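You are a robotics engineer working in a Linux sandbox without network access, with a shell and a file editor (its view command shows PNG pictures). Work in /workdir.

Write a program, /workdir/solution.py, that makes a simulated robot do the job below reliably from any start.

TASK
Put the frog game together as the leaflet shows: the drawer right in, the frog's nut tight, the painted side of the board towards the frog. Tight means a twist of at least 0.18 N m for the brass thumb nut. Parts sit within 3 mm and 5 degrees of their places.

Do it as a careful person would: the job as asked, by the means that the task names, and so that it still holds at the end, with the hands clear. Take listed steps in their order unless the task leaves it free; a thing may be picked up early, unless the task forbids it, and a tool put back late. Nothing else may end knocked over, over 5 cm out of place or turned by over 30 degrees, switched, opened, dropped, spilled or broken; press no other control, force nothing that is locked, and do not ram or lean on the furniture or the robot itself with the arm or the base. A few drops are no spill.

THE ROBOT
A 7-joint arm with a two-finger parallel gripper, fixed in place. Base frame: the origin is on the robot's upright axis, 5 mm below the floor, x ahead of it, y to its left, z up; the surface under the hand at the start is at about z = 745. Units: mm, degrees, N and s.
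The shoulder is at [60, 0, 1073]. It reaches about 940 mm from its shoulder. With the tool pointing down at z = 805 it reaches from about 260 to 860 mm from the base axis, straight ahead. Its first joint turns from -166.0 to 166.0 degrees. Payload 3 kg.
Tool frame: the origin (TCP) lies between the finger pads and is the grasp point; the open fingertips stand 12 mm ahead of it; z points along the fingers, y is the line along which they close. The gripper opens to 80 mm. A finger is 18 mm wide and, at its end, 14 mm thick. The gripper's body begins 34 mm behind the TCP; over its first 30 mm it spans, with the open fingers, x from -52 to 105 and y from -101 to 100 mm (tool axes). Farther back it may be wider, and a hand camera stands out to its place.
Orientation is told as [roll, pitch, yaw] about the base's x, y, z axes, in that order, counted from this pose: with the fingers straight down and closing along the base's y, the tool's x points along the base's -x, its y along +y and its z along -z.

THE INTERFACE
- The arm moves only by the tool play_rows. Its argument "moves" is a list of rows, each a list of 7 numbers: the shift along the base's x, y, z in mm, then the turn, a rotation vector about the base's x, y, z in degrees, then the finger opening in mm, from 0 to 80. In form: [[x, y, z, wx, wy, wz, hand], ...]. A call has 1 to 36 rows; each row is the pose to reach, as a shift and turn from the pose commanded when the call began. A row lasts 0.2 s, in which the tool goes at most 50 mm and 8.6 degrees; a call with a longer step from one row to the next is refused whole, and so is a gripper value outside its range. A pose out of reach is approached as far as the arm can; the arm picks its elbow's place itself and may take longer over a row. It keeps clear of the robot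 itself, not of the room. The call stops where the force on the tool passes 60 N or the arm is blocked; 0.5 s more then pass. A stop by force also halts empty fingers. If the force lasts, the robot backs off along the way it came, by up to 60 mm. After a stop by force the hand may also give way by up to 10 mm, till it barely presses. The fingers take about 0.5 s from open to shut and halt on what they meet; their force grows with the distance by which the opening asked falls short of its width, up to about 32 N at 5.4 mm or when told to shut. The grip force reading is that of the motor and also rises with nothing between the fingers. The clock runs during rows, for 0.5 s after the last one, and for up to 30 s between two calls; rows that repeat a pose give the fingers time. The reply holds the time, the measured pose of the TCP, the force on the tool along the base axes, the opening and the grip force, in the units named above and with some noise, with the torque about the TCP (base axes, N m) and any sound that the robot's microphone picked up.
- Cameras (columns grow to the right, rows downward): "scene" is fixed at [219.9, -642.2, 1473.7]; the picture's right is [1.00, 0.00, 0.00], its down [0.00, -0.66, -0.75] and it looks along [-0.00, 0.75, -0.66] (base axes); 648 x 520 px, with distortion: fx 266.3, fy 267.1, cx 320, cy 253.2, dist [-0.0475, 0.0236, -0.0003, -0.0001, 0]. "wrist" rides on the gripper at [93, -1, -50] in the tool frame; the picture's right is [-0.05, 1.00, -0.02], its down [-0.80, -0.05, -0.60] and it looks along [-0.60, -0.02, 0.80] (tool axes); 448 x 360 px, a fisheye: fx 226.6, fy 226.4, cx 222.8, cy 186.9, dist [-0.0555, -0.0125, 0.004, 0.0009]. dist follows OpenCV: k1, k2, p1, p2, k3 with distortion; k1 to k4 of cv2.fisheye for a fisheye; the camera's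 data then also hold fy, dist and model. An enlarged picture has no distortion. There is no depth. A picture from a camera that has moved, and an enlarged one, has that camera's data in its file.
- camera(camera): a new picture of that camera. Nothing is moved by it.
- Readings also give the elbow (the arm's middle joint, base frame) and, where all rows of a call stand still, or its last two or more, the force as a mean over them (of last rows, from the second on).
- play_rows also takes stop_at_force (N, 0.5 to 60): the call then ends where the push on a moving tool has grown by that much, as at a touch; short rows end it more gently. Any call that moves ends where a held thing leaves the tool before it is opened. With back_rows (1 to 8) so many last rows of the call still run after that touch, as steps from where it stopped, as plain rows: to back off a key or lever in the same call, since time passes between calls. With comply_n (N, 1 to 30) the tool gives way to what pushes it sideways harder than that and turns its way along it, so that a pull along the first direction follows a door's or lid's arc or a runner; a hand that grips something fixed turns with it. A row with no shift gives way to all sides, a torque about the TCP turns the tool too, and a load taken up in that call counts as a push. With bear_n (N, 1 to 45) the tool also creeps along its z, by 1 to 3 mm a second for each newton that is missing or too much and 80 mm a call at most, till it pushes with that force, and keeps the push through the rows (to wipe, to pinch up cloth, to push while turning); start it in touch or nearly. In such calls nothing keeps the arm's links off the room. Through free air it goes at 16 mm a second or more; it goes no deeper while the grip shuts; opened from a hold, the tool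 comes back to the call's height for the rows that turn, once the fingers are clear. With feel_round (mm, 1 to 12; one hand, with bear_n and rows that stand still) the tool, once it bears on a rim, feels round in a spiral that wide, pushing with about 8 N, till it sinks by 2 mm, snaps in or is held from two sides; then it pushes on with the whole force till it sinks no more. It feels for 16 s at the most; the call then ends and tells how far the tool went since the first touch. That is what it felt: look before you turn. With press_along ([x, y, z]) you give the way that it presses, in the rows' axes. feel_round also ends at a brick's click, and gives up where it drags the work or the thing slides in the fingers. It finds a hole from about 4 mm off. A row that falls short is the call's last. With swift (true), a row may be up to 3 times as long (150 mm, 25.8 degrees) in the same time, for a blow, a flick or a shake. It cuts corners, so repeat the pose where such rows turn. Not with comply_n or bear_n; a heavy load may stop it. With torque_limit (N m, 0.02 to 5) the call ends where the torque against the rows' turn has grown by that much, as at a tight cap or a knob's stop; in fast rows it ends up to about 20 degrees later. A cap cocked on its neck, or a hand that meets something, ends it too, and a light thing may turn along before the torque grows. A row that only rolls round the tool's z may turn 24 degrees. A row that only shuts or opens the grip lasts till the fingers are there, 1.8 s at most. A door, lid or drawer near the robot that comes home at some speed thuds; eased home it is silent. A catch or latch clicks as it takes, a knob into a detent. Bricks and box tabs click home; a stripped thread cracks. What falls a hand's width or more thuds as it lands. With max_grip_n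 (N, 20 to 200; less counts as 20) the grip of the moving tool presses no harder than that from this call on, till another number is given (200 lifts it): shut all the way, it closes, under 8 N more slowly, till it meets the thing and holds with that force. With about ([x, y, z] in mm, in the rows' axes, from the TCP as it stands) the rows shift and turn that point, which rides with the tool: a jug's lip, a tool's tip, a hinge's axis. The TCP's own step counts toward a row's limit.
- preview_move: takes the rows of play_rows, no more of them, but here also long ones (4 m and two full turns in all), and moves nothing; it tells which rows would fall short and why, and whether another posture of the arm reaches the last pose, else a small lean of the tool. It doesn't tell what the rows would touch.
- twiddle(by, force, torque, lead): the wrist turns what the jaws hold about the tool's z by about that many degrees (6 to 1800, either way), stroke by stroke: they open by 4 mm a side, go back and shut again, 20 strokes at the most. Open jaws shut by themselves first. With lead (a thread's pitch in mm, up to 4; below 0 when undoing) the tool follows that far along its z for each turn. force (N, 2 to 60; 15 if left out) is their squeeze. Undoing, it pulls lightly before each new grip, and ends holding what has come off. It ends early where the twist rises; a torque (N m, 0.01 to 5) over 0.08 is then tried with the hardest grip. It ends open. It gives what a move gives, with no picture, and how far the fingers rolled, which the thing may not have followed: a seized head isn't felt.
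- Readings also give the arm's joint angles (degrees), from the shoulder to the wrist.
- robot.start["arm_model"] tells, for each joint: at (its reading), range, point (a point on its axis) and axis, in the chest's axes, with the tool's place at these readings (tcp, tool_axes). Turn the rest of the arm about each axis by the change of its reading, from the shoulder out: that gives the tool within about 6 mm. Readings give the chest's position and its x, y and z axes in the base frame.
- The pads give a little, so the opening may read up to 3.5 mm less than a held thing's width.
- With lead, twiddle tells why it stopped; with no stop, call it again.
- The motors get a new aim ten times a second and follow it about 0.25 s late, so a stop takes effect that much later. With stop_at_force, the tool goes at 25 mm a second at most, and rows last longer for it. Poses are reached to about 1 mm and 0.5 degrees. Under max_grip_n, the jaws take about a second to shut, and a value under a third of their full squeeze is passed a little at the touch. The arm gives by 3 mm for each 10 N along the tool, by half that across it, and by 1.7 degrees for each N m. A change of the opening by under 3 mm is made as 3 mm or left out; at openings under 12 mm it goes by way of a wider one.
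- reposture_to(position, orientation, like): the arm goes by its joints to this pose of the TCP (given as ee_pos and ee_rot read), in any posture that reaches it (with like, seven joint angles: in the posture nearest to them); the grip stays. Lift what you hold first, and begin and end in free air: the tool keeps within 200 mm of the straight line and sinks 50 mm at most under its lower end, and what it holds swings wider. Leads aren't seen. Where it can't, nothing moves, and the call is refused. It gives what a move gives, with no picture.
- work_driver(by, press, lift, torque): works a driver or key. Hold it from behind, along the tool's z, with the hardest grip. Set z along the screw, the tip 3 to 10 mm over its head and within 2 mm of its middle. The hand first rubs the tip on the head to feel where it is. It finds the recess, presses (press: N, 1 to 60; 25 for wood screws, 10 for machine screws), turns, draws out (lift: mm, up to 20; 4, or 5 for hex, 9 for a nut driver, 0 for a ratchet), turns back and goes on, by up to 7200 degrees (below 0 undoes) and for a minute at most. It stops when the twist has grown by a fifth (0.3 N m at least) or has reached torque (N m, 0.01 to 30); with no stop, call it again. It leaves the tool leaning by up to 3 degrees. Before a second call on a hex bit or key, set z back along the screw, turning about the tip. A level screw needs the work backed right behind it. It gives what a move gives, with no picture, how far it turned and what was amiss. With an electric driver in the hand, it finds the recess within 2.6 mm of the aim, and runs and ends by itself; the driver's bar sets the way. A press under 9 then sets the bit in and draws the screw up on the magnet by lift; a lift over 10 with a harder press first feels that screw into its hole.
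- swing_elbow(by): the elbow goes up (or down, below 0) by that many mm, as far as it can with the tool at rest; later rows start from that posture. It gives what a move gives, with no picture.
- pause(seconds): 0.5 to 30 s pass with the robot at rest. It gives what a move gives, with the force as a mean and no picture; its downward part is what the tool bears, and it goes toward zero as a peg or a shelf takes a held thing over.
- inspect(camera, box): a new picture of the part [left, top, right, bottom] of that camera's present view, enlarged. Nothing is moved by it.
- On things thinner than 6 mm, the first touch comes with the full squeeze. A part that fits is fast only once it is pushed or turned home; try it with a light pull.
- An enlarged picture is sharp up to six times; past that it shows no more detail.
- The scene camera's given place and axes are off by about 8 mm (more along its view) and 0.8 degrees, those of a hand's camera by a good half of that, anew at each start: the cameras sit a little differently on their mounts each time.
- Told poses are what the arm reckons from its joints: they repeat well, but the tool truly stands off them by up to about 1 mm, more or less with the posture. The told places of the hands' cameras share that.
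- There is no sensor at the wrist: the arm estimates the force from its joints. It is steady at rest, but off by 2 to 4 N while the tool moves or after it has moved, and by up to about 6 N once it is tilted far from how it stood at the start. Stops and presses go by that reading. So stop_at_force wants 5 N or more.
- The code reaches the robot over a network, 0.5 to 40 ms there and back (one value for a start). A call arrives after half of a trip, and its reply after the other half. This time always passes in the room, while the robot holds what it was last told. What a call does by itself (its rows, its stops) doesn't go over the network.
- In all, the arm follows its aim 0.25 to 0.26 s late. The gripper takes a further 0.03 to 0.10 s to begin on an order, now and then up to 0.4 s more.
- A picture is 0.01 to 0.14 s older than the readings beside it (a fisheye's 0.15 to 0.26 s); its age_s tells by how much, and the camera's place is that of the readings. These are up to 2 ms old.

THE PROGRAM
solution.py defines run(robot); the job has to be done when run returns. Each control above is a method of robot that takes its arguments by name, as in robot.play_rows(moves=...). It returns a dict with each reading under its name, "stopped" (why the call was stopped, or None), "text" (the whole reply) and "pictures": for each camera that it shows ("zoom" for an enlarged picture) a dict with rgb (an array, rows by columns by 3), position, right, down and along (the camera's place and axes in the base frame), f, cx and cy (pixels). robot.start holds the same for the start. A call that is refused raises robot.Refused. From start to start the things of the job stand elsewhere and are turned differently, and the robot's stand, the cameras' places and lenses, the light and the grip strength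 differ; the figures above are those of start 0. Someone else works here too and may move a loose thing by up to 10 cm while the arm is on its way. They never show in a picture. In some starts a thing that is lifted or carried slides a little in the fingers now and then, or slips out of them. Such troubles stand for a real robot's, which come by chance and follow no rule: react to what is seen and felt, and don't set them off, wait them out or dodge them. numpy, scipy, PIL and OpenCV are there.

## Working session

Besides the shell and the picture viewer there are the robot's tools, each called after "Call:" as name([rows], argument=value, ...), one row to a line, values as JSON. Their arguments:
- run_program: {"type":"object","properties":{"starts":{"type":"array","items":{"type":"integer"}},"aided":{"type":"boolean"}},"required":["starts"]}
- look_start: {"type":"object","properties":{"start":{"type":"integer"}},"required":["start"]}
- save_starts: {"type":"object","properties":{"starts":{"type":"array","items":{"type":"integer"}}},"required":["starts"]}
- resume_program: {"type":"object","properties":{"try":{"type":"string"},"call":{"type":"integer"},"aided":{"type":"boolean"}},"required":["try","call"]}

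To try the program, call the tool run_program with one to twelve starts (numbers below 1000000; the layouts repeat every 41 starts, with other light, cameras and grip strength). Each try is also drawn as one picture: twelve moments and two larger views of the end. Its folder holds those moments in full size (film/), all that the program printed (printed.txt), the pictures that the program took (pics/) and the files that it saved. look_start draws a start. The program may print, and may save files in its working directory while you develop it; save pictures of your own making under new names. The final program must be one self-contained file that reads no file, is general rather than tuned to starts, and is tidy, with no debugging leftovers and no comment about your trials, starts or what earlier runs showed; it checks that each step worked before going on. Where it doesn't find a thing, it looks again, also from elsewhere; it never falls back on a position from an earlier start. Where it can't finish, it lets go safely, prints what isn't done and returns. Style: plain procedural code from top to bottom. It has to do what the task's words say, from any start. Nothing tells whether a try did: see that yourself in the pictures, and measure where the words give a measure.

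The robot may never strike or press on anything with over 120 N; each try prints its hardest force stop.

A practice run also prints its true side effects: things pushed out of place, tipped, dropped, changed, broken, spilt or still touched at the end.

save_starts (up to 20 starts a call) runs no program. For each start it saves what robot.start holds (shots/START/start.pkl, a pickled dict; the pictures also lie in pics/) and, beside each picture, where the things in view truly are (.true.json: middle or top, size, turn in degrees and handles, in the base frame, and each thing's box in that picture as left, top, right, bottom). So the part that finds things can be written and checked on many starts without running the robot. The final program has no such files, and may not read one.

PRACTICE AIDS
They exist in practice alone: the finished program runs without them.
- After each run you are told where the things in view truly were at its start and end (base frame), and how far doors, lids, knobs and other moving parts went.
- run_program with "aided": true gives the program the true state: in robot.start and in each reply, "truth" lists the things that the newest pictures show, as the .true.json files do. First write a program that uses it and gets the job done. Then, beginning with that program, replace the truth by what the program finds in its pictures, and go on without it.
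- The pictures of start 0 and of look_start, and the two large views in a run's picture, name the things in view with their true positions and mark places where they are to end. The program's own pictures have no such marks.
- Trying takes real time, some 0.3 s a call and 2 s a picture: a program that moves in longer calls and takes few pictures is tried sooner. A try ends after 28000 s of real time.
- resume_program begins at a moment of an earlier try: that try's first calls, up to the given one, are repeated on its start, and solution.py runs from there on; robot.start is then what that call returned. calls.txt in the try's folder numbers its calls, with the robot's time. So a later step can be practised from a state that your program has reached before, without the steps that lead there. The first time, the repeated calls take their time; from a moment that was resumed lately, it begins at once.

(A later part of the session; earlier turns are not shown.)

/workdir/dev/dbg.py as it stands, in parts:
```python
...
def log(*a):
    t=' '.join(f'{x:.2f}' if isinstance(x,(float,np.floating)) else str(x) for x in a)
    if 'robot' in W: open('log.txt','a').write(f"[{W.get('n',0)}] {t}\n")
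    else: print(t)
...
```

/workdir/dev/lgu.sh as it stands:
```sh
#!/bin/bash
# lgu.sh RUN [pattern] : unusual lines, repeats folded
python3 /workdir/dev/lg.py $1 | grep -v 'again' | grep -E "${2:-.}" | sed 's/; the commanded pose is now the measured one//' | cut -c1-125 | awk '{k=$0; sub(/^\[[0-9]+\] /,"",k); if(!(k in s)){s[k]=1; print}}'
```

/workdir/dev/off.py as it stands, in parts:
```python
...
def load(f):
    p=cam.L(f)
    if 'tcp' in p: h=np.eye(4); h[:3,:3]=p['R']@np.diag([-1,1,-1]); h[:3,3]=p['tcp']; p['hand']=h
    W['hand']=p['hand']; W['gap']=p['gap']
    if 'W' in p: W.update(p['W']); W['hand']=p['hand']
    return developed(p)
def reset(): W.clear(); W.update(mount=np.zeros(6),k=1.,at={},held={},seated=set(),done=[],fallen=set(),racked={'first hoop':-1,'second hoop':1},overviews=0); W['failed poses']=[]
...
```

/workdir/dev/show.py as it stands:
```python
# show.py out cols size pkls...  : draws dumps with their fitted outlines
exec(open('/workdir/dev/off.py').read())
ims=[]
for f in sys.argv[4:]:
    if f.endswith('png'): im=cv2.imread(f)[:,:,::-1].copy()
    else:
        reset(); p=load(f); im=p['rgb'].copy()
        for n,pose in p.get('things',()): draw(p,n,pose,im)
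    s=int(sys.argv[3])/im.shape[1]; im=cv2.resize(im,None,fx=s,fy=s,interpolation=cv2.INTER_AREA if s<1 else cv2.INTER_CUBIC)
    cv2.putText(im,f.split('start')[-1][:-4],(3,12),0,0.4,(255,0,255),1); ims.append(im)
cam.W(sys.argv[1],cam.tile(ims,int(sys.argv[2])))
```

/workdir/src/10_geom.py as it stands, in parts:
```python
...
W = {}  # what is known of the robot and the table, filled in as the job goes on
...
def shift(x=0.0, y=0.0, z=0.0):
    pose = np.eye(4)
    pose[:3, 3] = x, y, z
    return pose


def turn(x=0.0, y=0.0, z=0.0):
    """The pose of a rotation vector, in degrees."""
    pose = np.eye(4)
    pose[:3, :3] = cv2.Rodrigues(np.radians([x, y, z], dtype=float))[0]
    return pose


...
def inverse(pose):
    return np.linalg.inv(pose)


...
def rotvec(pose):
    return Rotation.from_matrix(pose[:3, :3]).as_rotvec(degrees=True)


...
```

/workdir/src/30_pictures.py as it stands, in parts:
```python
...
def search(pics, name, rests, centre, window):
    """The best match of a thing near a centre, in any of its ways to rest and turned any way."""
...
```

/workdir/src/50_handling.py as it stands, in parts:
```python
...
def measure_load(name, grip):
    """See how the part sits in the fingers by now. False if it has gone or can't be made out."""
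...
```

Call:
run_program(starts=[40,41,42,43,44,45,46,47,48,49,50,51])

```text
start 40: the program ran to its end; ended at 940 s after 447 calls; force stops 0; side effects: none; picture: runs/028_start40/film.png
truly, at the start (base frame, mm): frog game case middle [624.0, 449.0, 800.0], turned 32.0 degrees; scoring drawer middle [456.0, 666.0, 764.0], turned 92.0 degrees; green frog middle [596.0, 188.0, 771.0], turned -87.0 degrees; paddle wheel middle [443.0, 345.0, 755.0], turned 41.0 degrees; painted back board middle [843.0, 220.0, 807.0], turned 104.0 degrees; brass hoop middle [689.0, 219.0, 780.0], turned 146.0 degrees; brass hoop middle [761.0, 171.0, 780.0], turned 146.0 degrees; brass thumb nut middle [803.0, 5.0, 750.0], turned 143.0 degrees
truly, at the end (base frame, mm): frog game case middle [659.0, 391.0, 800.0], turned -130.0 degrees; scoring drawer middle [649.0, 400.0, 773.0], turned -130.0 degrees; green frog middle [660.0, 370.0, 838.0], turned -130.0 degrees; paddle wheel middle [625.0, 419.0, 836.0], turned -130.0 degrees; painted back board middle [707.0, 349.0, 867.0], turned -130.0 degrees; brass hoop middle [576.0, 360.0, 830.0], turned 50.0 degrees; brass hoop middle [675.0, 478.0, 830.0], turned 50.0 degrees; brass thumb nut middle [635.0, 333.0, 820.0], turned -2.0 degrees; leaflet middle [802.0, 631.0, 875.0], turned -59.0 degrees; drilled block middle [725.0, 195.0, 751.0], turned -34.0 degrees

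start 41: the program ran to its end; ended at 1044 s after 511 calls; force stops 0; side effects: none; picture: runs/028_start41/film.png
truly, at the start (base frame, mm): frog game case middle [574.0, 318.0, 808.0], turned -62.0 degrees; scoring drawer middle [323.0, 625.0, 769.0], turned 159.0 degrees; green frog middle [604.0, -6.0, 776.0], turned 107.0 degrees; paddle wheel middle [471.0, 194.0, 759.0], turned -27.0 degrees; painted back board middle [835.0, 96.0, 815.0], turned 99.0 degrees; brass hoop middle [665.0, 83.0, 786.0], turned 137.0 degrees; brass hoop middle [736.0, 18.0, 786.0], turned 137.0 degrees; brass thumb nut middle [642.0, -191.0, 752.0], turned 133.0 degrees
truly, at the end (base frame, mm): frog game case middle [598.0, 290.0, 808.0], turned -65.0 degrees; scoring drawer middle [584.0, 284.0, 778.0], turned -65.0 degrees; green frog middle [621.0, 281.0, 850.0], turned -66.0 degrees; paddle wheel middle [261.0, 431.0, 759.0], turned 30.0 degrees; painted back board middle [835.0, 96.0, 815.0], turned 99.0 degrees; brass hoop middle [665.0, 83.0, 786.0], turned 137.0 degrees; brass hoop middle [736.0, 18.0, 786.0], turned 137.0 degrees; brass thumb nut middle [645.0, 239.0, 837.0], turned 133.0 degrees; drilled block middle [700.0, 50.0, 754.0], turned -43.0 degrees; grooved block middle [835.0, 96.0, 759.0], turned -81.0 degrees
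Not fitted: nut, wheel, first hoop, second hoop, board

start 42: the program ran to its end; ended at 769 s after 383 calls; force stops 0; side effects: none; picture: runs/028_start42/film.png
truly, at the start (base frame, mm): frog game case middle [606.0, 215.0, 810.0], turned -39.0 degrees; scoring drawer middle [369.0, 476.0, 771.0], turned -147.0 degrees; green frog middle [650.0, -142.0, 778.0], turned -111.0 degrees; paddle wheel middle [714.0, 508.0, 761.0], turned -116.0 degrees; painted back board middle [867.0, -2.0, 817.0], turned 142.0 degrees; brass hoop middle [755.0, -29.0, 788.0], turned 102.0 degrees; brass hoop middle [774.0, -122.0, 788.0], turned 102.0 degrees; brass thumb nut middle [746.0, -188.0, 755.0], turned 3.0 degrees
truly, at the end (base frame, mm): frog game case middle [606.0, 215.0, 810.0], turned -40.0 degrees; scoring drawer middle [597.0, 204.0, 780.0], turned -40.0 degrees; green frog middle [630.0, 216.0, 851.0], turned -40.0 degrees; paddle wheel middle [577.0, 178.0, 849.0], turned 141.0 degrees; painted back board middle [652.0, 269.0, 883.0], turned -39.0 degrees; brass hoop middle [641.0, 124.0, 842.0], turned 140.0 degrees; brass hoop middle [512.0, 232.0, 842.0], turned 141.0 degrees; brass thumb nut middle [670.0, 189.0, 832.0], turned 92.0 degrees

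start 43: the program ran to its end; ended at 913 s after 463 calls; force stops 0; side effects: none; picture: runs/028_start43/film.png
truly, at the start (base frame, mm): frog game case middle [529.0, 445.0, 795.0], turned -65.0 degrees; scoring drawer middle [397.0, 758.0, 758.0], turned -144.0 degrees; green frog middle [583.0, 92.0, 765.0], turned 148.0 degrees; paddle wheel middle [680.0, 484.0, 748.0], turned 162.0 degrees; painted back board middle [800.0, 221.0, 801.0], turned 116.0 degrees; brass hoop middle [678.0, 195.0, 774.0], turned 114.0 degrees; brass hoop middle [714.0, 113.0, 774.0], turned 114.0 degrees; brass thumb nut middle [779.0, -21.0, 742.0], turned -86.0 degrees
truly, at the end (base frame, mm): frog game case middle [496.0, 411.0, 795.0], turned -65.0 degrees; scoring drawer middle [483.0, 405.0, 767.0], turned -65.0 degrees; green frog middle [517.0, 403.0, 833.0], turned -64.0 degrees; paddle wheel middle [456.0, 392.0, 832.0], turned 115.0 degrees; painted back board middle [556.0, 439.0, 863.0], turned -65.0 degrees; brass hoop middle [490.0, 321.0, 825.0], turned 116.0 degrees; brass hoop middle [422.0, 463.0, 825.0], turned 115.0 degrees; brass thumb nut middle [541.0, 364.0, 815.0], turned -138.0 degrees

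start 44: the program ran to its end; ended at 837 s after 395 calls; force stops 0; side effects: none; picture: runs/028_start44/film.png
truly, at the start (base frame, mm): frog game case middle [442.0, 356.0, 796.0], turned 83.0 degrees; scoring drawer middle [122.0, 557.0, 761.0], turned -54.0 degrees; green frog middle [598.0, 194.0, 768.0], turned 121.0 degrees; paddle wheel middle [336.0, 664.0, 752.0], turned 23.0 degrees; painted back board middle [698.0, 273.0, 802.0], turned 115.0 degrees; brass hoop middle [549.0, 102.0, 776.0], turned -13.0 degrees; brass hoop middle [466.0, 121.0, 776.0], turned -13.0 degrees; brass thumb nut middle [802.0, 154.0, 747.0], turned 58.0 degrees; leaflet middle [611.0, 606.0, 870.0], turned -47.0 degrees; drilled block middle [508.0, 112.0, 749.0], turned 167.0 degrees; grooved block middle [698.0, 273.0, 752.0], turned -65.0 degrees
truly, at the end (base frame, mm): frog game case middle [344.0, 318.0, 796.0], turned 125.0 degrees; scoring drawer middle [355.0, 325.0, 770.0], turned 125.0 degrees; green frog middle [323.0, 322.0, 833.0], turned 125.0 degrees; paddle wheel middle [378.0, 342.0, 831.0], turned -55.0 degrees; painted back board middle [292.0, 282.0, 862.0], turned 125.0 degrees; brass hoop middle [422.0, 280.0, 825.0], turned -55.0 degrees; brass hoop middle [336.0, 405.0, 825.0], turned -55.0 degrees; brass thumb nut middle [295.0, 355.0, 816.0], turned -6.0 degrees; leaflet middle [611.0, 606.0, 870.0], turned -47.0 degrees; drilled block middle [507.0, 112.0, 749.0], turned 167.0 degrees

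start 45: the program ran to its end; ended at 884 s after 419 calls; force stops 0; side effects: none; picture: runs/028_start45/film.png
truly, at the start (base frame, mm): frog game case middle [388.0, 604.0, 795.0], turned -49.0 degrees; scoring drawer middle [119.0, 763.0, 759.0], turned -110.0 degrees; green frog middle [542.0, 307.0, 766.0], turned -16.0 degrees; paddle wheel middle [249.0, 509.0, 750.0], turned 106.0 degrees; painted back board middle [632.0, 487.0, 802.0], turned 128.0 degrees; brass hoop middle [522.0, 435.0, 775.0], turned 154.0 degrees; brass hoop middle [600.0, 397.0, 775.0], turned 154.0 degrees; brass thumb nut middle [714.0, 312.0, 744.0], turned 153.0 degrees
truly, at the end (base frame, mm): frog game case middle [413.0, 604.0, 795.0], turned -124.0 degrees; green frog middle [416.0, 582.0, 833.0], turned -125.0 degrees; paddle wheel middle [249.0, 509.0, 750.0], turned 106.0 degrees; painted back board middle [632.0, 487.0, 802.0], turned 128.0 degrees; brass hoop middle [522.0, 435.0, 775.0], turned 154.0 degrees; brass hoop middle [600.0, 397.0, 775.0], turned 154.0 degrees; brass thumb nut middle [804.0, 465.0, 744.0], turned 148.0 degrees; grooved block middle [632.0, 487.0, 750.0], turned -52.0 degrees; drilled block middle [561.0, 416.0, 746.0], turned -26.0 degrees; leaflet middle [599.0, 769.0, 871.0], turned -35.0 degrees
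Not fitted: nut, wheel, first hoop, second hoop, board

start 46: the program ran to its end; ended at 876 s after 427 calls; force stops 0; side effects: none; picture: runs/028_start46/film.png
truly, at the start (base frame, mm): frog game case middle [559.0, 473.0, 790.0], turned -43.0 degrees; scoring drawer middle [343.0, 659.0, 753.0], turned 57.0 degrees; green frog middle [703.0, 241.0, 760.0], turned 139.0 degrees; paddle wheel middle [360.0, 371.0, 744.0], turned -124.0 degrees; painted back board middle [795.0, 330.0, 797.0], turned 110.0 degrees; brass hoop middle [589.0, 198.0, 769.0], turned 94.0 degrees; brass hoop middle [595.0, 109.0, 769.0], turned 94.0 degrees; brass thumb nut middle [661.0, 33.0, 738.0], turned -117.0 degrees; drilled block middle [592.0, 153.0, 740.0], turned -86.0 degrees
truly, at the end (base frame, mm): frog game case middle [536.0, 484.0, 790.0], turned -35.0 degrees; scoring drawer middle [527.0, 473.0, 762.0], turned -35.0 degrees; green frog middle [558.0, 487.0, 829.0], turned -35.0 degrees; paddle wheel middle [510.0, 447.0, 827.0], turned 145.0 degrees; painted back board middle [574.0, 539.0, 860.0], turned -35.0 degrees; brass hoop middle [575.0, 401.0, 821.0], turned 145.0 degrees; brass hoop middle [445.0, 493.0, 821.0], turned 145.0 degrees; brass thumb nut middle [598.0, 465.0, 811.0], turned -6.0 degrees; leaflet middle [722.0, 658.0, 855.0], turned -48.0 degrees

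start 47: the program ran to its end; ended at 1239 s after 639 calls; force stops 0; side effects: none; picture: runs/028_start47/film.png
truly, at the start (base frame, mm): frog game case middle [604.0, 367.0, 801.0], turned 83.0 degrees; scoring drawer middle [365.0, 565.0, 764.0], turned -107.0 degrees; green frog middle [760.0, 90.0, 771.0], turned 148.0 degrees; paddle wheel middle [556.0, 613.0, 754.0], turned 52.0 degrees; painted back board middle [930.0, 135.0, 807.0], turned 118.0 degrees; brass hoop middle [634.0, 41.0, 780.0], turned 135.0 degrees; brass hoop middle [698.0, -23.0, 780.0], turned 135.0 degrees; brass thumb nut middle [746.0, -124.0, 748.0], turned 23.0 degrees
truly, at the end (base frame, mm): frog game case middle [575.0, 401.0, 801.0], turned 44.0 degrees; scoring drawer middle [584.0, 390.0, 773.0], turned 44.0 degrees; green frog middle [576.0, 424.0, 840.0], turned 44.0 degrees; paddle wheel middle [607.0, 369.0, 838.0], turned -136.0 degrees; painted back board middle [906.0, 163.0, 764.0], turned 116.0 degrees; brass hoop middle [664.0, 424.0, 832.0], turned -135.0 degrees; brass hoop middle [548.0, 313.0, 832.0], turned -136.0 degrees; drilled block middle [666.0, 9.0, 750.0], turned -45.0 degrees
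Not fitted: board

start 48: the program ran to its end; ended at 932 s after 477 calls; force stops 0; side effects: none; picture: runs/028_start48/film.png
truly, at the start (base frame, mm): frog game case middle [442.0, 583.0, 797.0], turned -3.0 degrees; scoring drawer middle [180.0, 713.0, 758.0], turned -40.0 degrees; green frog middle [694.0, 406.0, 766.0], turned 138.0 degrees; paddle wheel middle [373.0, 442.0, 749.0], turned 137.0 degrees; painted back board middle [735.0, 495.0, 803.0], turned 128.0 degrees; brass hoop middle [679.0, 271.0, 775.0], turned 2.0 degrees; brass hoop middle [587.0, 267.0, 775.0], turned 2.0 degrees; brass thumb nut middle [781.0, 219.0, 743.0], turned 176.0 degrees
truly, at the end (base frame, mm): frog game case middle [442.0, 586.0, 797.0], turned -3.0 degrees; scoring drawer middle [441.0, 570.0, 768.0], turned -4.0 degrees; green frog middle [460.0, 601.0, 836.0], turned -3.0 degrees; paddle wheel middle [440.0, 540.0, 835.0], turned -3.0 degrees; painted back board middle [446.0, 654.0, 868.0], turned -3.0 degrees; brass hoop middle [522.0, 535.0, 828.0], turned -3.0 degrees; brass hoop middle [358.0, 545.0, 828.0], turned -4.0 degrees; brass thumb nut middle [507.0, 602.0, 818.0], turned 179.0 degrees; leaflet middle [616.0, 777.0, 868.0], turned -33.0 degrees; grooved block middle [752.0, 508.0, 749.0], turned -52.0 degrees

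start 49: the program ran to its end; ended at 980 s after 474 calls; force stops 0; side effects: none; picture: runs/028_start49/film.png
truly, at the start (base frame, mm): frog game case middle [499.0, 347.0, 796.0], turned -18.0 degrees; scoring drawer middle [247.0, 598.0, 757.0], turned -129.0 degrees; green frog middle [560.0, 52.0, 764.0], turned 17.0 degrees; paddle wheel middle [455.0, 654.0, 747.0], turned 160.0 degrees; painted back board middle [750.0, 230.0, 803.0], turned 141.0 degrees; brass hoop middle [646.0, 120.0, 774.0], turned 136.0 degrees; brass hoop middle [714.0, 54.0, 774.0], turned 136.0 degrees; brass thumb nut middle [603.0, -7.0, 741.0], turned 136.0 degrees
truly, at the end (base frame, mm): frog game case middle [467.0, 379.0, 796.0], turned -24.0 degrees; scoring drawer middle [460.0, 366.0, 766.0], turned -23.0 degrees; green frog middle [489.0, 387.0, 837.0], turned -24.0 degrees; paddle wheel middle [448.0, 335.0, 836.0], turned 157.0 degrees; painted back board middle [495.0, 444.0, 870.0], turned -24.0 degrees; brass hoop middle [526.0, 301.0, 829.0], turned -23.0 degrees; brass hoop middle [370.0, 369.0, 829.0], turned 157.0 degrees; brass thumb nut middle [536.0, 372.0, 818.0], turned -137.0 degrees

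start 50: the program ran to its end; ended at 959 s after 441 calls; force stops 0; side effects: none; picture: runs/028_start50/film.png
truly, at the start (base frame, mm): frog game case middle [399.0, 282.0, 803.0], turned 123.0 degrees; scoring drawer middle [267.0, 615.0, 764.0], turned 57.0 degrees; green frog middle [551.0, 23.0, 771.0], turned 144.0 degrees; paddle wheel middle [486.0, 436.0, 754.0], turned -176.0 degrees; painted back board middle [715.0, 261.0, 810.0], turned 123.0 degrees; brass hoop middle [620.0, 119.0, 781.0], turned 106.0 degrees; brass hoop middle [647.0, 27.0, 781.0], turned -74.0 degrees; brass thumb nut middle [784.0, 20.0, 747.0], turned -124.0 degrees
truly, at the end (base frame, mm): frog game case middle [476.0, 316.0, 803.0], turned -112.0 degrees; scoring drawer middle [462.0, 322.0, 773.0], turned -112.0 degrees; green frog middle [485.0, 293.0, 844.0], turned -111.0 degrees; paddle wheel middle [431.0, 333.0, 843.0], turned -111.0 degrees; painted back board middle [542.0, 289.0, 877.0], turned -112.0 degrees; brass hoop middle [400.0, 254.0, 836.0], turned -112.0 degrees; brass hoop middle [463.0, 413.0, 836.0], turned 69.0 degrees; brass thumb nut middle [471.0, 247.0, 825.0], turned -126.0 degrees

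start 51: the program ran to its end; ended at 1073 s after 511 calls; force stops 0; side effects: none; picture: runs/028_start51/film.png
truly, at the start (base frame, mm): frog game case middle [478.0, 503.0, 811.0], turned 26.0 degrees; scoring drawer middle [196.0, 688.0, 772.0], turned -160.0 degrees; green frog middle [509.0, 278.0, 779.0], turned -116.0 degrees; paddle wheel middle [307.0, 560.0, 762.0], turned -131.0 degrees; painted back board middle [736.0, 378.0, 817.0], turned -81.0 degrees; brass hoop middle [612.0, 370.0, 789.0], turned 130.0 degrees; brass hoop middle [673.0, 298.0, 789.0], turned 130.0 degrees; brass thumb nut middle [687.0, 126.0, 756.0], turned 66.0 degrees
truly, at the end (base frame, mm): frog game case middle [394.0, 458.0, 811.0], turned 21.0 degrees; scoring drawer middle [399.0, 445.0, 781.0], turned 20.0 degrees; green frog middle [404.0, 480.0, 851.0], turned 20.0 degrees; paddle wheel middle [412.0, 415.0, 850.0], turned -160.0 degrees; painted back board middle [370.0, 525.0, 883.0], turned 20.0 degrees; brass hoop middle [489.0, 444.0, 843.0], turned -160.0 degrees; brass hoop middle [332.0, 385.0, 843.0], turned -160.0 degrees; brass thumb nut middle [447.0, 501.0, 832.0], turned 48.0 degrees; drilled block middle [643.0, 334.0, 758.0], turned -50.0 degrees; leaflet middle [633.0, 721.0, 873.0], turned -46.0 degrees
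```

```bash
cd /workdir; dev/lgu.sh 028_start41 | head -22; dev/lgu.sh 028_start45 | head -20; dev/lgu.sh 028_start47 | head -20
```

```text
== 028_start41
[52] [1.6 -2.7 -12.4 -0.2 0.2 0.45] 1.07 744.36 0.49 0.11 0.73 0.67 0.75 0.60 0.61
[52] room 25.84 25.84 25.84
[52] aside wheel 0 16 (14, ([258.9, 431.9, 758.2, 0., 0., 30.]))
[58] 058_look_wheel [0.5 2.2 -0. 0. 0. 0.04] 0.81
[68] play_rows row 12: TOUCH [260.7 429.2 767.3] [0.8 -1.6 1.] gap 65.10 j 42.80 -89.40
[71] room 0.87 0.87 0.87
[80] 080_look_drawer [5.1 -0.6 -0. 0. -0. -0.13] 0.71
[92] SLID 0.65 0.90
[92] 092_held_drawer [1.4 0. -3.1 0.0 -0.1 -0.01] 0.90
[95] SLID 0.60 0.88
[95] 095_held_drawer [1.2 -0. -3.2 0.0 0.1 -0.01] 0.88
[115] 115_look_case [-0.2 2.2 -0.7 -0. -0. 0.05] 0.93
[134] SLID 0.57 0.96
[155] sits frog 0.61 1.56 0.03 False
[184] play_rows row 5: TOUCH [627. 270.6 848.7] [1.7 -1.9 1.2] gap 25.10 j 128.00 -151.70
[184] stuck nut 9.29
[186] lowered nut (0, 0) [-3.6 2.8 9.1 -0.3 0.3 -0.45]
[191] 191_look_case [-1.3 -0.9 -0.0 -0. -0. -0.23] 0.34
[192] play_rows row 4: the held thing left the tool [] [627.2 269.6 929.6] [1.3 -0.6 -0.7] gap 0.00 j 119.90 -148.10
[192] AMISS nut
[213] fallen nut 0.08
== 028_start45
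[52] [0.1 6.2 1.8 0.3 -0.0 0.33] 0.97 737.96 0.16 0.07 0.82 0.68 0.78 0.53 0.58
[52] room 43.96 10.32 630.21
[52] slide 16 180.00
[66] room 10.96 10.96 10.96
[104] pushed -0.2 [-7.7 1.9 -1.]
[160] play_rows row 8: the held thing left the tool ['heard: thud'] [632.2 402.1 904.] [-0.8 -0.5 -0.6] gap 0.00 j -9.30 -74.
[160] AMISS nut
[181] fallen nut 0.59
[191] lies nut [0.9 0.8 0.4 0.3] [799.5 449.3 737.9 0. -0. 60.6] 0.00
[191] aside nut 0 0
[191] plan nut inf None
[191] room 11.02 11.02 11.02
[212] fallen nut 0.73
[222] lies nut [0.9 0.8 0.4 0.4] [799.4 449.3 737.9 0. 0. 54.62] 0.00
[222] room 10.93 10.93 10.93
[243] fallen nut 0.72
[253] lies nut [0.9 0.8 0.5 0.4] [799.5 449.2 737.9 0. -0. 56.12] 0.00
[253] room 10.90 10.90 10.90
[284] lies nut [0.9 0.8 0.4 0.3] [799.7 449.5 737.9 0. -0. 53.04] 0.00
== 028_start47
[52] [0.3 3.0 0.7 -0.2 0.2 0.02] 1.00 740.44 0.56 0.14 0.86 0.71 0.76 0.75 0.56
[52] room 30.75 0.65 4337.24
[52] slide 9 0.00
[65] room 1.67 1.67 1.67
[104] pushed 1.4 [6.4 -8.7 -1.7]
[130] SLID 0.58 0.82
[145] sits frog 0.61 1.74 0.01 False
[265] 265_look_case [8.2 4.0 -0.1 0. -0. 1.7] 0.91
[299] SLID 0.55 0.80
[357] plan board 29.6 (([75.3, 0., 108.4, 18.3, 27.7, 174.99]), (0.0))
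[373] SLID 0.65 0.75
[373] 373_held_board [-4.4 -0.0 -7.5 -0.0 -4.2 0.01] 0.75
[385] lowered board (0, 0) [0.4 -0.4 36.6 -0.0 -0.1 0.08]
[395] lowered board (0, 0) [-1.0 0.1 35.2 0.1 0.1 -0.16]
[398] SLID 0.58 0.68
[398] 398_held_board [2.4 -0.0 3.5 -0.0 1.7 -0.01] 0.68
[405] lowered board (1.2, 0) [-1.0 -0.1 37.1 0.1 0.0 0.13]
[415] lowered board (-1.2, 0) [0.8 -0.4 40.9 -0.2 0.0 0.12]
[425] lowered board (0, 1) [-1.4 0.9 37.7 0.0 0.3 0.72]
```

```bash
cd /workdir; python3 dev/lg.py -a 028_start41 | grep -E '^\[(1[5-9].)\]' | cut -c1-150; python3 dev/lg.py -a 028_start47 | grep -E '^\[(3[5-9].|4[0-6].)\]' | grep -v look_case | cut -c1-130;  python3 dev/show.py /tmp/a.png 4 400 runs/028_start41/1[6-9]*_{held_nut,look_case}.pkl runs/028_start47/3[6-9]*_{held,look}_board.pkl
```

```text
[153] 153_look_case [0.5 -0.9 -0.2 -0. -0. -0.03] 0.99
[155] sits frog 0.61 1.56 0.03 False
[155] plan nut 6.9 (([0., 0., 19., 0., 0., 75.]), (180.0))
[158] 158_look_nut [0.9 0.4 -0. 0. 0. 2.47] 0.96
[161] 161_look_nut [0.2 -0.7 -0. 0. 0. -2.91] 0.99
[168] grip nut 25.3 25.7 [-0.4 -0.1 -0.2 0.1 -0. -0.04]
[172] 172_held_nut [0. 0.3 -0.8 0. 0. -0.] 1.00
[174] 174_look_case [-0.2 0.8 0.2 -0. -0.0 -0.07] 0.89
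[178] 178_held_nut [0. 0.0 -0.2 0. 0. -0.] 1.00
[180] 180_look_case [-0.1 0.2 -0.0 -0. -0. -0.01] 0.77
[184] play_rows row 5: TOUCH [627. 270.6 848.7] [1.7 -1.9 1.2] gap 25.10 j 128.00 -151.70
[184] stuck nut 9.29
[186] play_rows row 3: TOUCH [625.8 266.4 848.6] [0.8 -0.4 1.2] gap 24.80 j 127.10 -151.50
[186] lowered nut (0, 0) [-3.6 2.8 9.1 -0.3 0.3 -0.45]
[189] 189_held_nut [0. 0.0 -1.2 0. 0. -0.] 1.00
[191] 191_look_case [-1.3 -0.9 -0.0 -0. -0. -0.23] 0.34
[192] play_rows row 4: the held thing left the tool; the commanded pose is now the measured one [] [627.2 269.6 929.6] [1.3 -0.6 -0.7] gap 0.00 j 119.
[192] AMISS nut
[357] sits second hoop 0.70 0.11 0.01 False
[357] plan board 29.6 (([75.3, 0., 108.4, 18.3, 27.7, 174.99]), (0.0))
[360] 360_look_board [-0.4 1.3 -0. -0. -0. 0.04] 0.96
[363] 363_look_board [-0.0 -0.1 -0. -0. 0. 0.03] 0.96
[368] grip board 7.9 8.0 [0.1 -1.0 -2.0 -0.1 -0.0 -0.22]
[373] SLID 0.65 0.75
[373] 373_held_board [-4.4 -0.0 -7.5 -0.0 -4.2 0.01] 0.75
[379] 379_held_board [0.1 0.0 0. 0. -0.2 -0.01] 0.62
[385] play_rows row 11: TOUCH [581. 499.9 964.6] [-2.2 -1.7 2.2] gap 8.00 j 30.10 -169.80
[385] lowered board (0, 0) [0.4 -0.4 36.6 -0.0 -0.1 0.08]
[388] 388_held_board [0.0 0.0 0. 0.0 0.1 -0.01] 0.57
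[395] play_rows row 11: TOUCH [580.3 499.3 963.1] [-1.7 -0.9 1.4] gap 8.00 j 30.20 -169.80
[395] lowered board (0, 0) [-1.0 0.1 35.2 0.1 0.1 -0.16]
[398] SLID 0.58 0.68
[398] 398_held_board [2.4 -0.0 3.5 -0.0 1.7 -0.01] 0.68
[405] play_rows row 11: TOUCH [581.3 500.5 961.2] [-0.2 -0.4 -1.] gap 8.00 j 29.90 -170.30
[405] lowered board (1.2, 0) [-1.0 -0.1 37.1 0.1 0.0 0.13]
[408] 408_held_board [0.0 0.0 0. 0.0 -0.3 -0.02] 0.60
[415] play_rows row 9: TOUCH [582.4 502. 965.] [-2.5 -0.2 0.3] gap 8.00 j 29.90 -170.30
[415] lowered board (-1.2, 0) [0.8 -0.4 40.9 -0.2 0.0 0.12]
[418] 418_held_board [-0.0 -0.0 0. -0.0 0.3 0.] 0.56
[425] play_rows row 11: TOUCH [580.4 502. 961.3] [-1.7 -0.7 0.5] gap 8.00 j 30.10 -170.80
[425] lowered board (0, 1) [-1.4 0.9 37.7 0.0 0.3 0.72]
[428] 428_held_board [0.0 0.0 0. 0.0 -0.0 -0.01] 0.64
[435] play_rows row 10: TOUCH [582.6 499.6 961.9] [-1.7 -0.9 0.9] gap 8.00 j 29.90 -169.50
[435] lowered board (0, -1) [-1. -1.1 37.9 -0.2 0.1 -0.75]
[435] AMISS board
[437] SHORT [895.1 200.1 1008.6 -5.0 -8.4 -61.7] ((90.77111333908458), (0.4957692059836758)) ((775.1866119068992), (-77.9071838929
[443] play_rows None ['heard: thud'] [845.4 188.9 989.4] [-1.3 -0.1 0.5] gap 17.10 j -9.30 76.80
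[445] SHORT [843.4 188.4 1034.9 -4.6 -8.8 -61.8] ((7.18469679240661), (2.1343550692642728e-15)) ((726.1756394409334), (-77.8537589
[466] again [0.7 0.1 0.2 -0. -0.0 0.12] 0.73
[466] plan board 6.0 (([45.1, 0., 108.4, 18.8, -0., 179.01]), (0.0))
```

View /tmp/a.png

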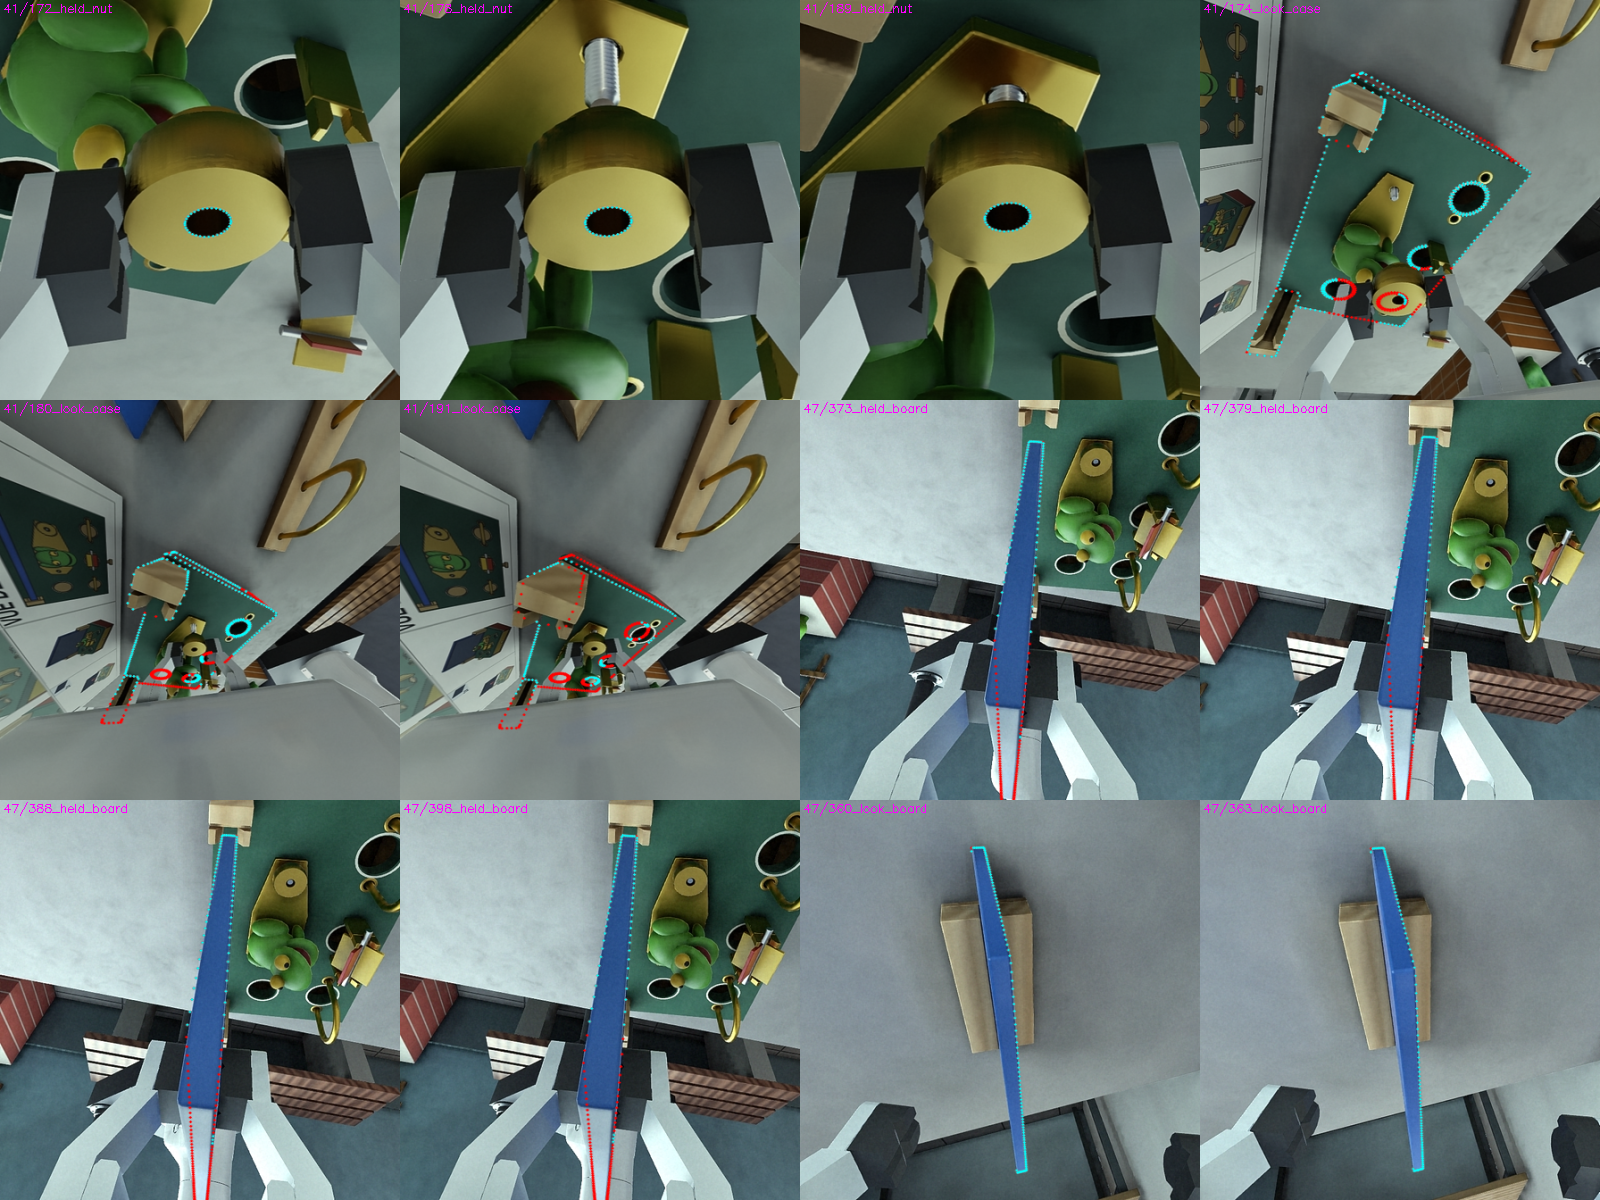

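```bash
cd /workdir; python3 - <<'E'
import glob,re,numpy as np
for d in sorted(glob.glob('runs/02[2678]_start*')):
    L=open(d+'/log.txt').read().split('\n'); k=float(re.search(r'\] ([01]\.\d\d) 7',L[0] if ' 7' in L[0] else [l for l in L if re.search(r'\] ([01]\.\d\d) 7',l)][0])[1])
    v=lambda l:np.array(re.findall(r'\[([^\[\]]*)\]',l)[-1].split(),float)
    nut=[('s%.1f'%(float(l.split()[-1])/k) if 'stuck' in l else '%.1f'%(v(l)[2]/k)) for l in L if 'lowered nut' in l or 'stuck nut' in l][:4]
    b=[('L%.0f'%v(l)[2] if 'lowered' in l else '(%.1f,%.1f,%.1f q%s)'%(*v(l)[[0,2,4]],l.split()[-1][1:])) for l in L if 'lowered board' in l or 'held_board' in l]
    print(d[5:8],d.split('start')[1],k,*nut,'|',*b[:1],*[x for x in b if x[0]=='L'][:3])
E
python3 dev/show.py /tmp/a.png 6 266 $(for d in runs/02[68]_start*; do ls $d/*held_board.pkl 2>/dev/null | head -1; done)
```

```text
022 15 0.99 7.3 | (-0.5,-1.9,-0.3 q.91) L-0
022 17 1.03 14.0 13.9 13.7 7.8 | (3.1,-5.1,-0.9 q.53) L-0
022 18 0.99 7.4 | (-2.7,1.0,1.8 q.53) L0 L0 L0
022 19 0.99 4.7 | (-0.3,0.0,-0.1 q.43) L1 L-0 L8
022 20 1.07 5.1 | (0.0,-0.0,0.7 q.90) L-0
022 21 0.94 11.1 10.9 5.8 |
022 22 1.03 10.7 7.4 |
022 23 1.09 10.9 10.7 9.2 10.4 |
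022 24 0.94 10.5 5.5 | (1.6,-1.4,0.4 q.94) L1
022 25 1.02 6.2 | (-0.0,0.0,0.2 q.77) L-0
022 26 0.93 10.5 11.6 4.3 |
022 27 0.98 |
026 28 0.97 4.6 | (0.2,-0.0,0.1 q.94) L-0
026 29 0.96 s10.9 6.7 |
026 30 1.04 6.0 | (0.7,-2.3,0.5 q.98) L-2
026 31 0.97 |
026 32 0.98 4.7 | (1.3,-3.0,0.6 q.93) L-3
026 33 1.08 5.3 |
026 34 0.98 5.9 | (-2.7,0.4,-1.5 q.32) L2
026 35 1.05 4.9 | (0.0,-0.1,-0.1 q.75) L0
026 36 1.03 |
026 37 0.95 s8.5 3.1 |
026 38 1.03 5.0 | (-0.1,-0.0,0.5 q.86) L0
026 39 1.03 5.1 | (0.1,0.0,-0.2 q.72) L0
027 0 1.07 6.7 | (-0.2,-0.0,0.1 q.91) L1
027 1 1.05 6.3 | (0.0,-1.5,0.1 q.96) L-1
027 15 0.99 7.2 | (-0.3,-1.1,-0.4 q.94) L1
027 19 0.99 5.4 |
027 24 0.94 5.6 |
027 36 1.03 6.4 |
027 37 0.95 5.6 |
027 6 1.01 4.5 |
028 40 0.97 7.4 | (1.8,0.6,0.5 q.98) L-1
028 41 1.07 s8.7 8.6 |
028 42 1.05 5.4 | (3.5,-0.6,-0.1 q.60) L-1
028 43 0.99 5.5 | (-0.1,-0.0,-0.0 q.79) L1
028 44 0.94 5.6 | (-0.0,-0.0,-0.2 q.90) L0
028 45 0.97 |
028 46 1.0 s10.0 5.2 | (0.1,-3.1,-1.1 q.79) L-1
028 47 1.0 6.8 | (-4.5,-7.6,-4.2 q.75) L37 L35 L37
028 48 1.03 4.8 | (0.3,-0.0,0.1 q.73) L-6 L-6 L-6
028 49 1.06 6.7 | (0.0,-0.0,-0.0 q.63) L0
028 50 1.06 7.3 | (0.1,-0.0,0.2 q.87) L-0
028 51 1.04 6.6 | (3.7,-5.2,-0.5 q.58) L-4
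```

View /tmp/a.png

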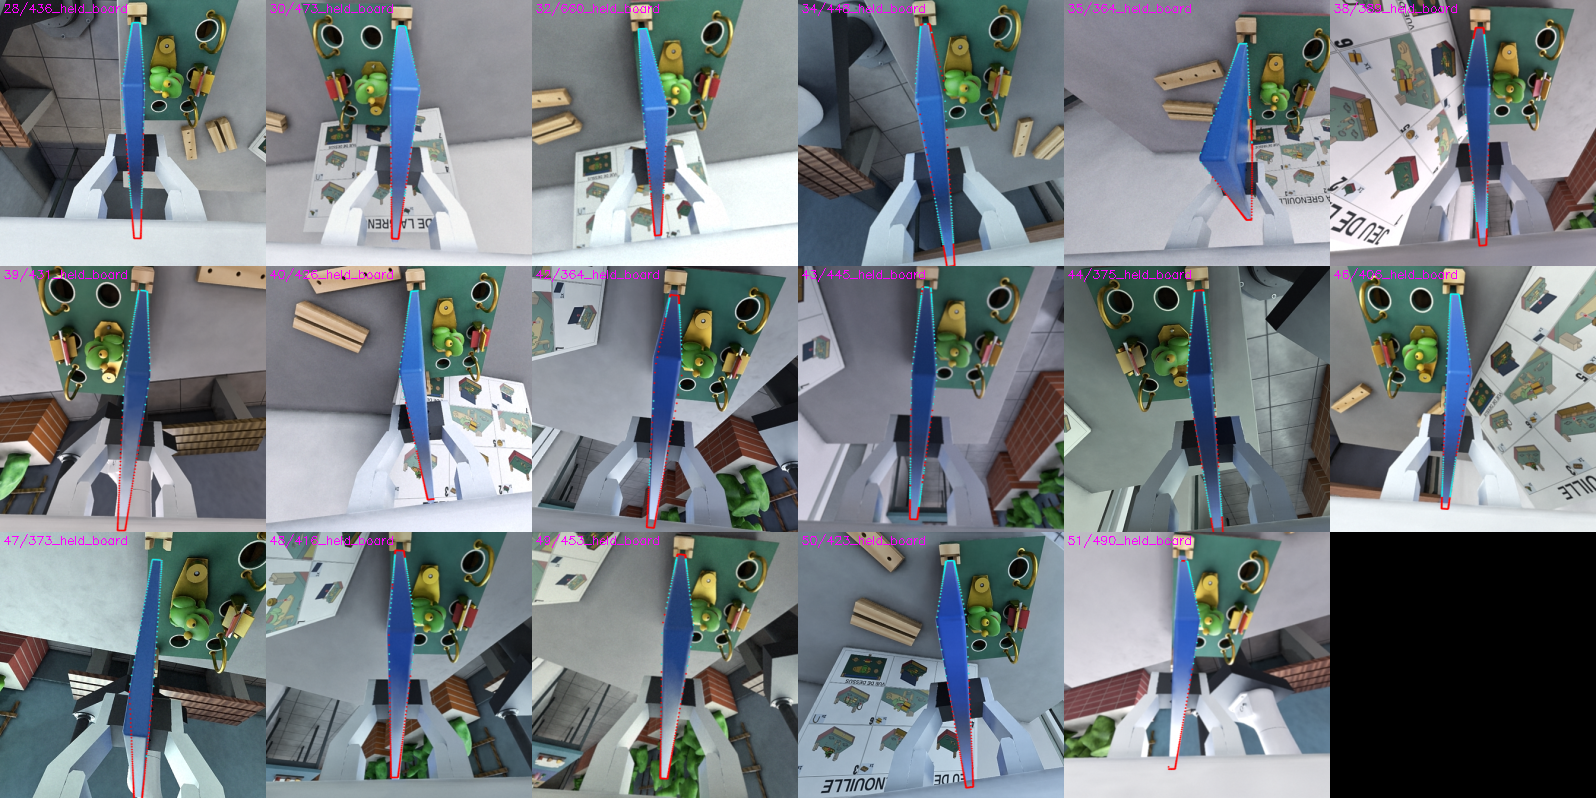

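```bash
cd /workdir; cat > dev/heldtest.py <<'E'
# heldtest.py NAME 'old=>new' ... : in-hand fit against artificial slides
exec(open('/workdir/dev/off.py').read())
name=sys.argv[1]; src=open('/workdir/src/50_handling.py').read()
for a in sys.argv[2:]:
    o,n=a.split('=>'); assert o in src,o; src=src.replace(o,n)
exec(src); log=lambda *a:0
FS=[sorted(glob.glob(d+f'/*_held_*{name}.pkl'))[0] for d in sorted(glob.glob('/workdir/runs/02[268]_start*')) if glob.glob(d+f'/*_held_*{name}.pkl')]
P=[(0,0),(5,0),(0,4),(12,-3),(18,7)]; E=[]
for f in FS:
    reset(); pic=load(f); hand=pic['hand']; true=pic['old']; enlarged=lambda p:dict(pic,like=dict(pic['like'])); e=[]
    for dz,th in P:
        W['held']={name:inverse(hand)@shift(z=dz)@hand@turn(y=th)@inverse(hand)@true}
        ok=measure_load(name,{'width':W['gap']}); d=inverse(true)@hand@W['held'][name]; e.append([d[0,3],d[1,3],d[2,3],rotvec(d)[1 if name=='board' else 0],not ok])
    E.append(e)
E=np.abs(np.array(E,float))
for j,p in enumerate(P): print(p,'med',np.median(E[:,j,:4],0).round(1),'p85',np.percentile(E[:,j,:4],85,axis=0).round(1),'max',E[:,j,:4].max(0).round(1),'lost',E[:,j,4].sum(),FS[np.argmax(E[:,j,0])][14:25])
E
export OMP_NUM_THREADS=1; (python3 dev/heldtest.py board > /tmp/h1 & python3 dev/heldtest.py board '(0.3, 0.05, 0.1, 0.03, 1.5, 0.03)=>(0.3, 0.6, 0.1, 0.2, 1.5, 0.2)' '4 if big else 0.5=>0.3' > /tmp/h2; wait); cat /tmp/h1; echo; cat /tmp/h2;  python3 dev/show.py /tmp/a.png 4 400 runs/028_start45/191_lies*.pkl runs/028_start45/181_ov.pkl
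```

```text
(0, 0) med [0.6 0.1 0.5 0.4] p85 [4.1 0.1 4.  1.1] max [ 6.   0.2 10.   4.2] lost 0.0 022_start18
(5, 0) med [0.6 0.  1.9 0.5] p85 [4.6 0.1 4.5 1.1] max [ 6.7  0.2 10.5  5. ] lost 0.0 028_start47
(0, 4) med [0.6 0.  1.4 0.5] p85 [4.8 0.1 3.4 1.3] max [ 6.   0.2 10.3  4.1] lost 0.0 022_start18
(12, -3) med [0.7 0.1 1.2 0.4] p85 [4.3 0.1 3.  0.9] max [ 6.   0.2 14.4  3.7] lost 0.0 022_start17
(18, 7) med [0.6 0.  1.7 0.4] p85 [3.1 0.1 4.3 1. ] max [ 4.6  0.1 17.4  2.8] lost 0.0 028_start51

(0, 0) med [0.3 0.2 0.2 0.2] p85 [1.  0.5 0.5 0.4] max [2.7 1.5 2.4 0.7] lost 0.0 022_start19
(5, 0) med [0.5 0.2 1.7 0.4] p85 [1.6 0.6 3.8 0.7] max [2.5 1.6 5.1 1.1] lost 0.0 022_start19
(0, 4) med [0.5 0.2 0.3 0.3] p85 [1.2 0.5 2.2 0.6] max [3.8 1.5 2.7 3. ] lost 0.0 028_start47
(12, -3) med [0.4 0.2 1.3 0.3] p85 [1.  0.5 2.3 0.6] max [ 3.9  1.5 14.6  2. ] lost 0.0 028_start47
(18, 7) med [0.4 0.2 1.6 0.3] p85 [1.1 0.6 2.1 0.7] max [4.3 1.5 6.5 2.4] lost 0.0 028_start47
```

View /tmp/a.png

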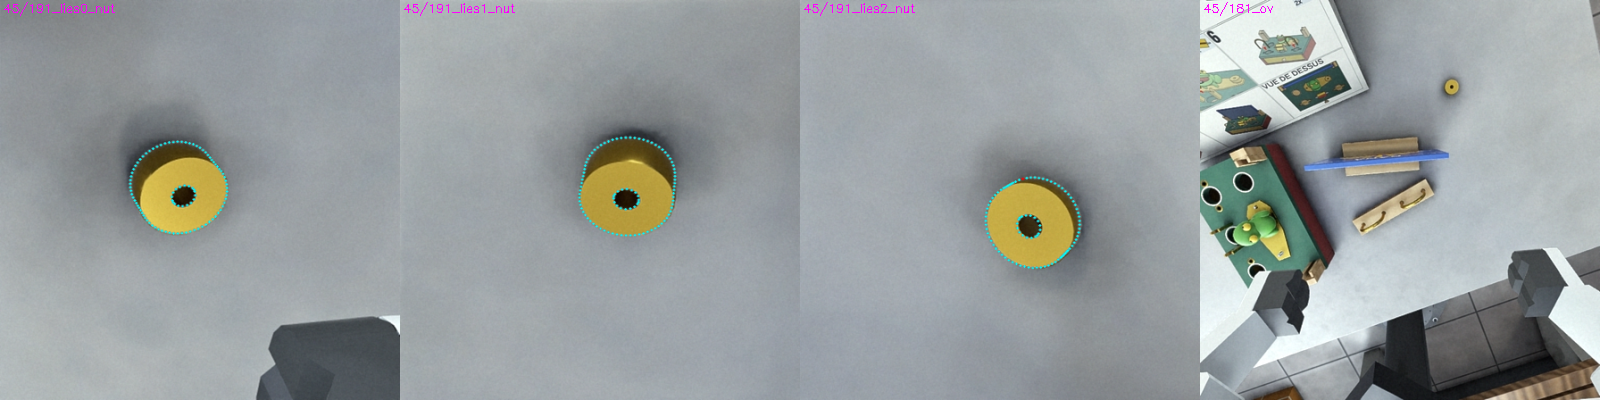

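```bash
cd /workdir; export OMP_NUM_THREADS=1; (python3 dev/heldtest.py drawer > /tmp/h1 & python3 dev/heldtest.py drawer '(0.3, 0.05, 0.1, 0.03, 1.5, 0.03)=>(0.3, 0.6, 0.1, 0.2, 1.5, 0.2)' '4 if big else 0.5=>0.3' > /tmp/h2; wait); cat /tmp/h1; echo; cat /tmp/h2
```

```text
(0, 0) med [0. 0. 0. 0.] p85 [0. 0. 0. 0.] max [0. 0. 0. 0.] lost 0.0 026_start37
(5, 0) med [0.  0.7 0.7 0.5] p85 [0.  1.3 3.1 1.1] max [0.1 2.2 5.6 4.1] lost 0.0 022_start25
(0, 4) med [0.  0.7 0.5 0.5] p85 [0.  1.3 1.  1.6] max [0.1 2.1 3.1 4. ] lost 0.0 026_start32
(12, -3) med [0.  0.7 0.6 0.4] p85 [0.  1.2 1.4 0.9] max [0.1 3.7 4.  8.8] lost 0.0 026_start35
(18, 7) med [0.  0.6 0.6 0.4] p85 [0.  1.2 1.7 0.9] max [0.1 3.7 9.8 6.9] lost 0.0 028_start45

(0, 0) med [0. 0. 0. 0.] p85 [0. 0. 0. 0.] max [0. 0. 0. 0.] lost 0.0 026_start37
(5, 0) med [0.4 0.6 0.7 0.5] p85 [0.8 1.7 3.1 2. ] max [1.  2.2 5.5 4.1] lost 0.0 026_start30
(0, 4) med [0.3 0.8 0.4 0.6] p85 [0.7 1.8 1.1 3.8] max [1.  2.1 3.2 4. ] lost 0.0 026_start30
(12, -3) med [0.4 0.6 0.7 0.3] p85 [0.7 1.3 1.2 0.8] max [2.  2.6 3.5 4.1] lost 0.0 028_start44
(18, 7) med [0.4 0.6 0.7 0.5] p85 [0.7 1.2 1.4 1. ] max [ 1.5  3.4 10.8  5.4] lost 0.0 026_start32
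```

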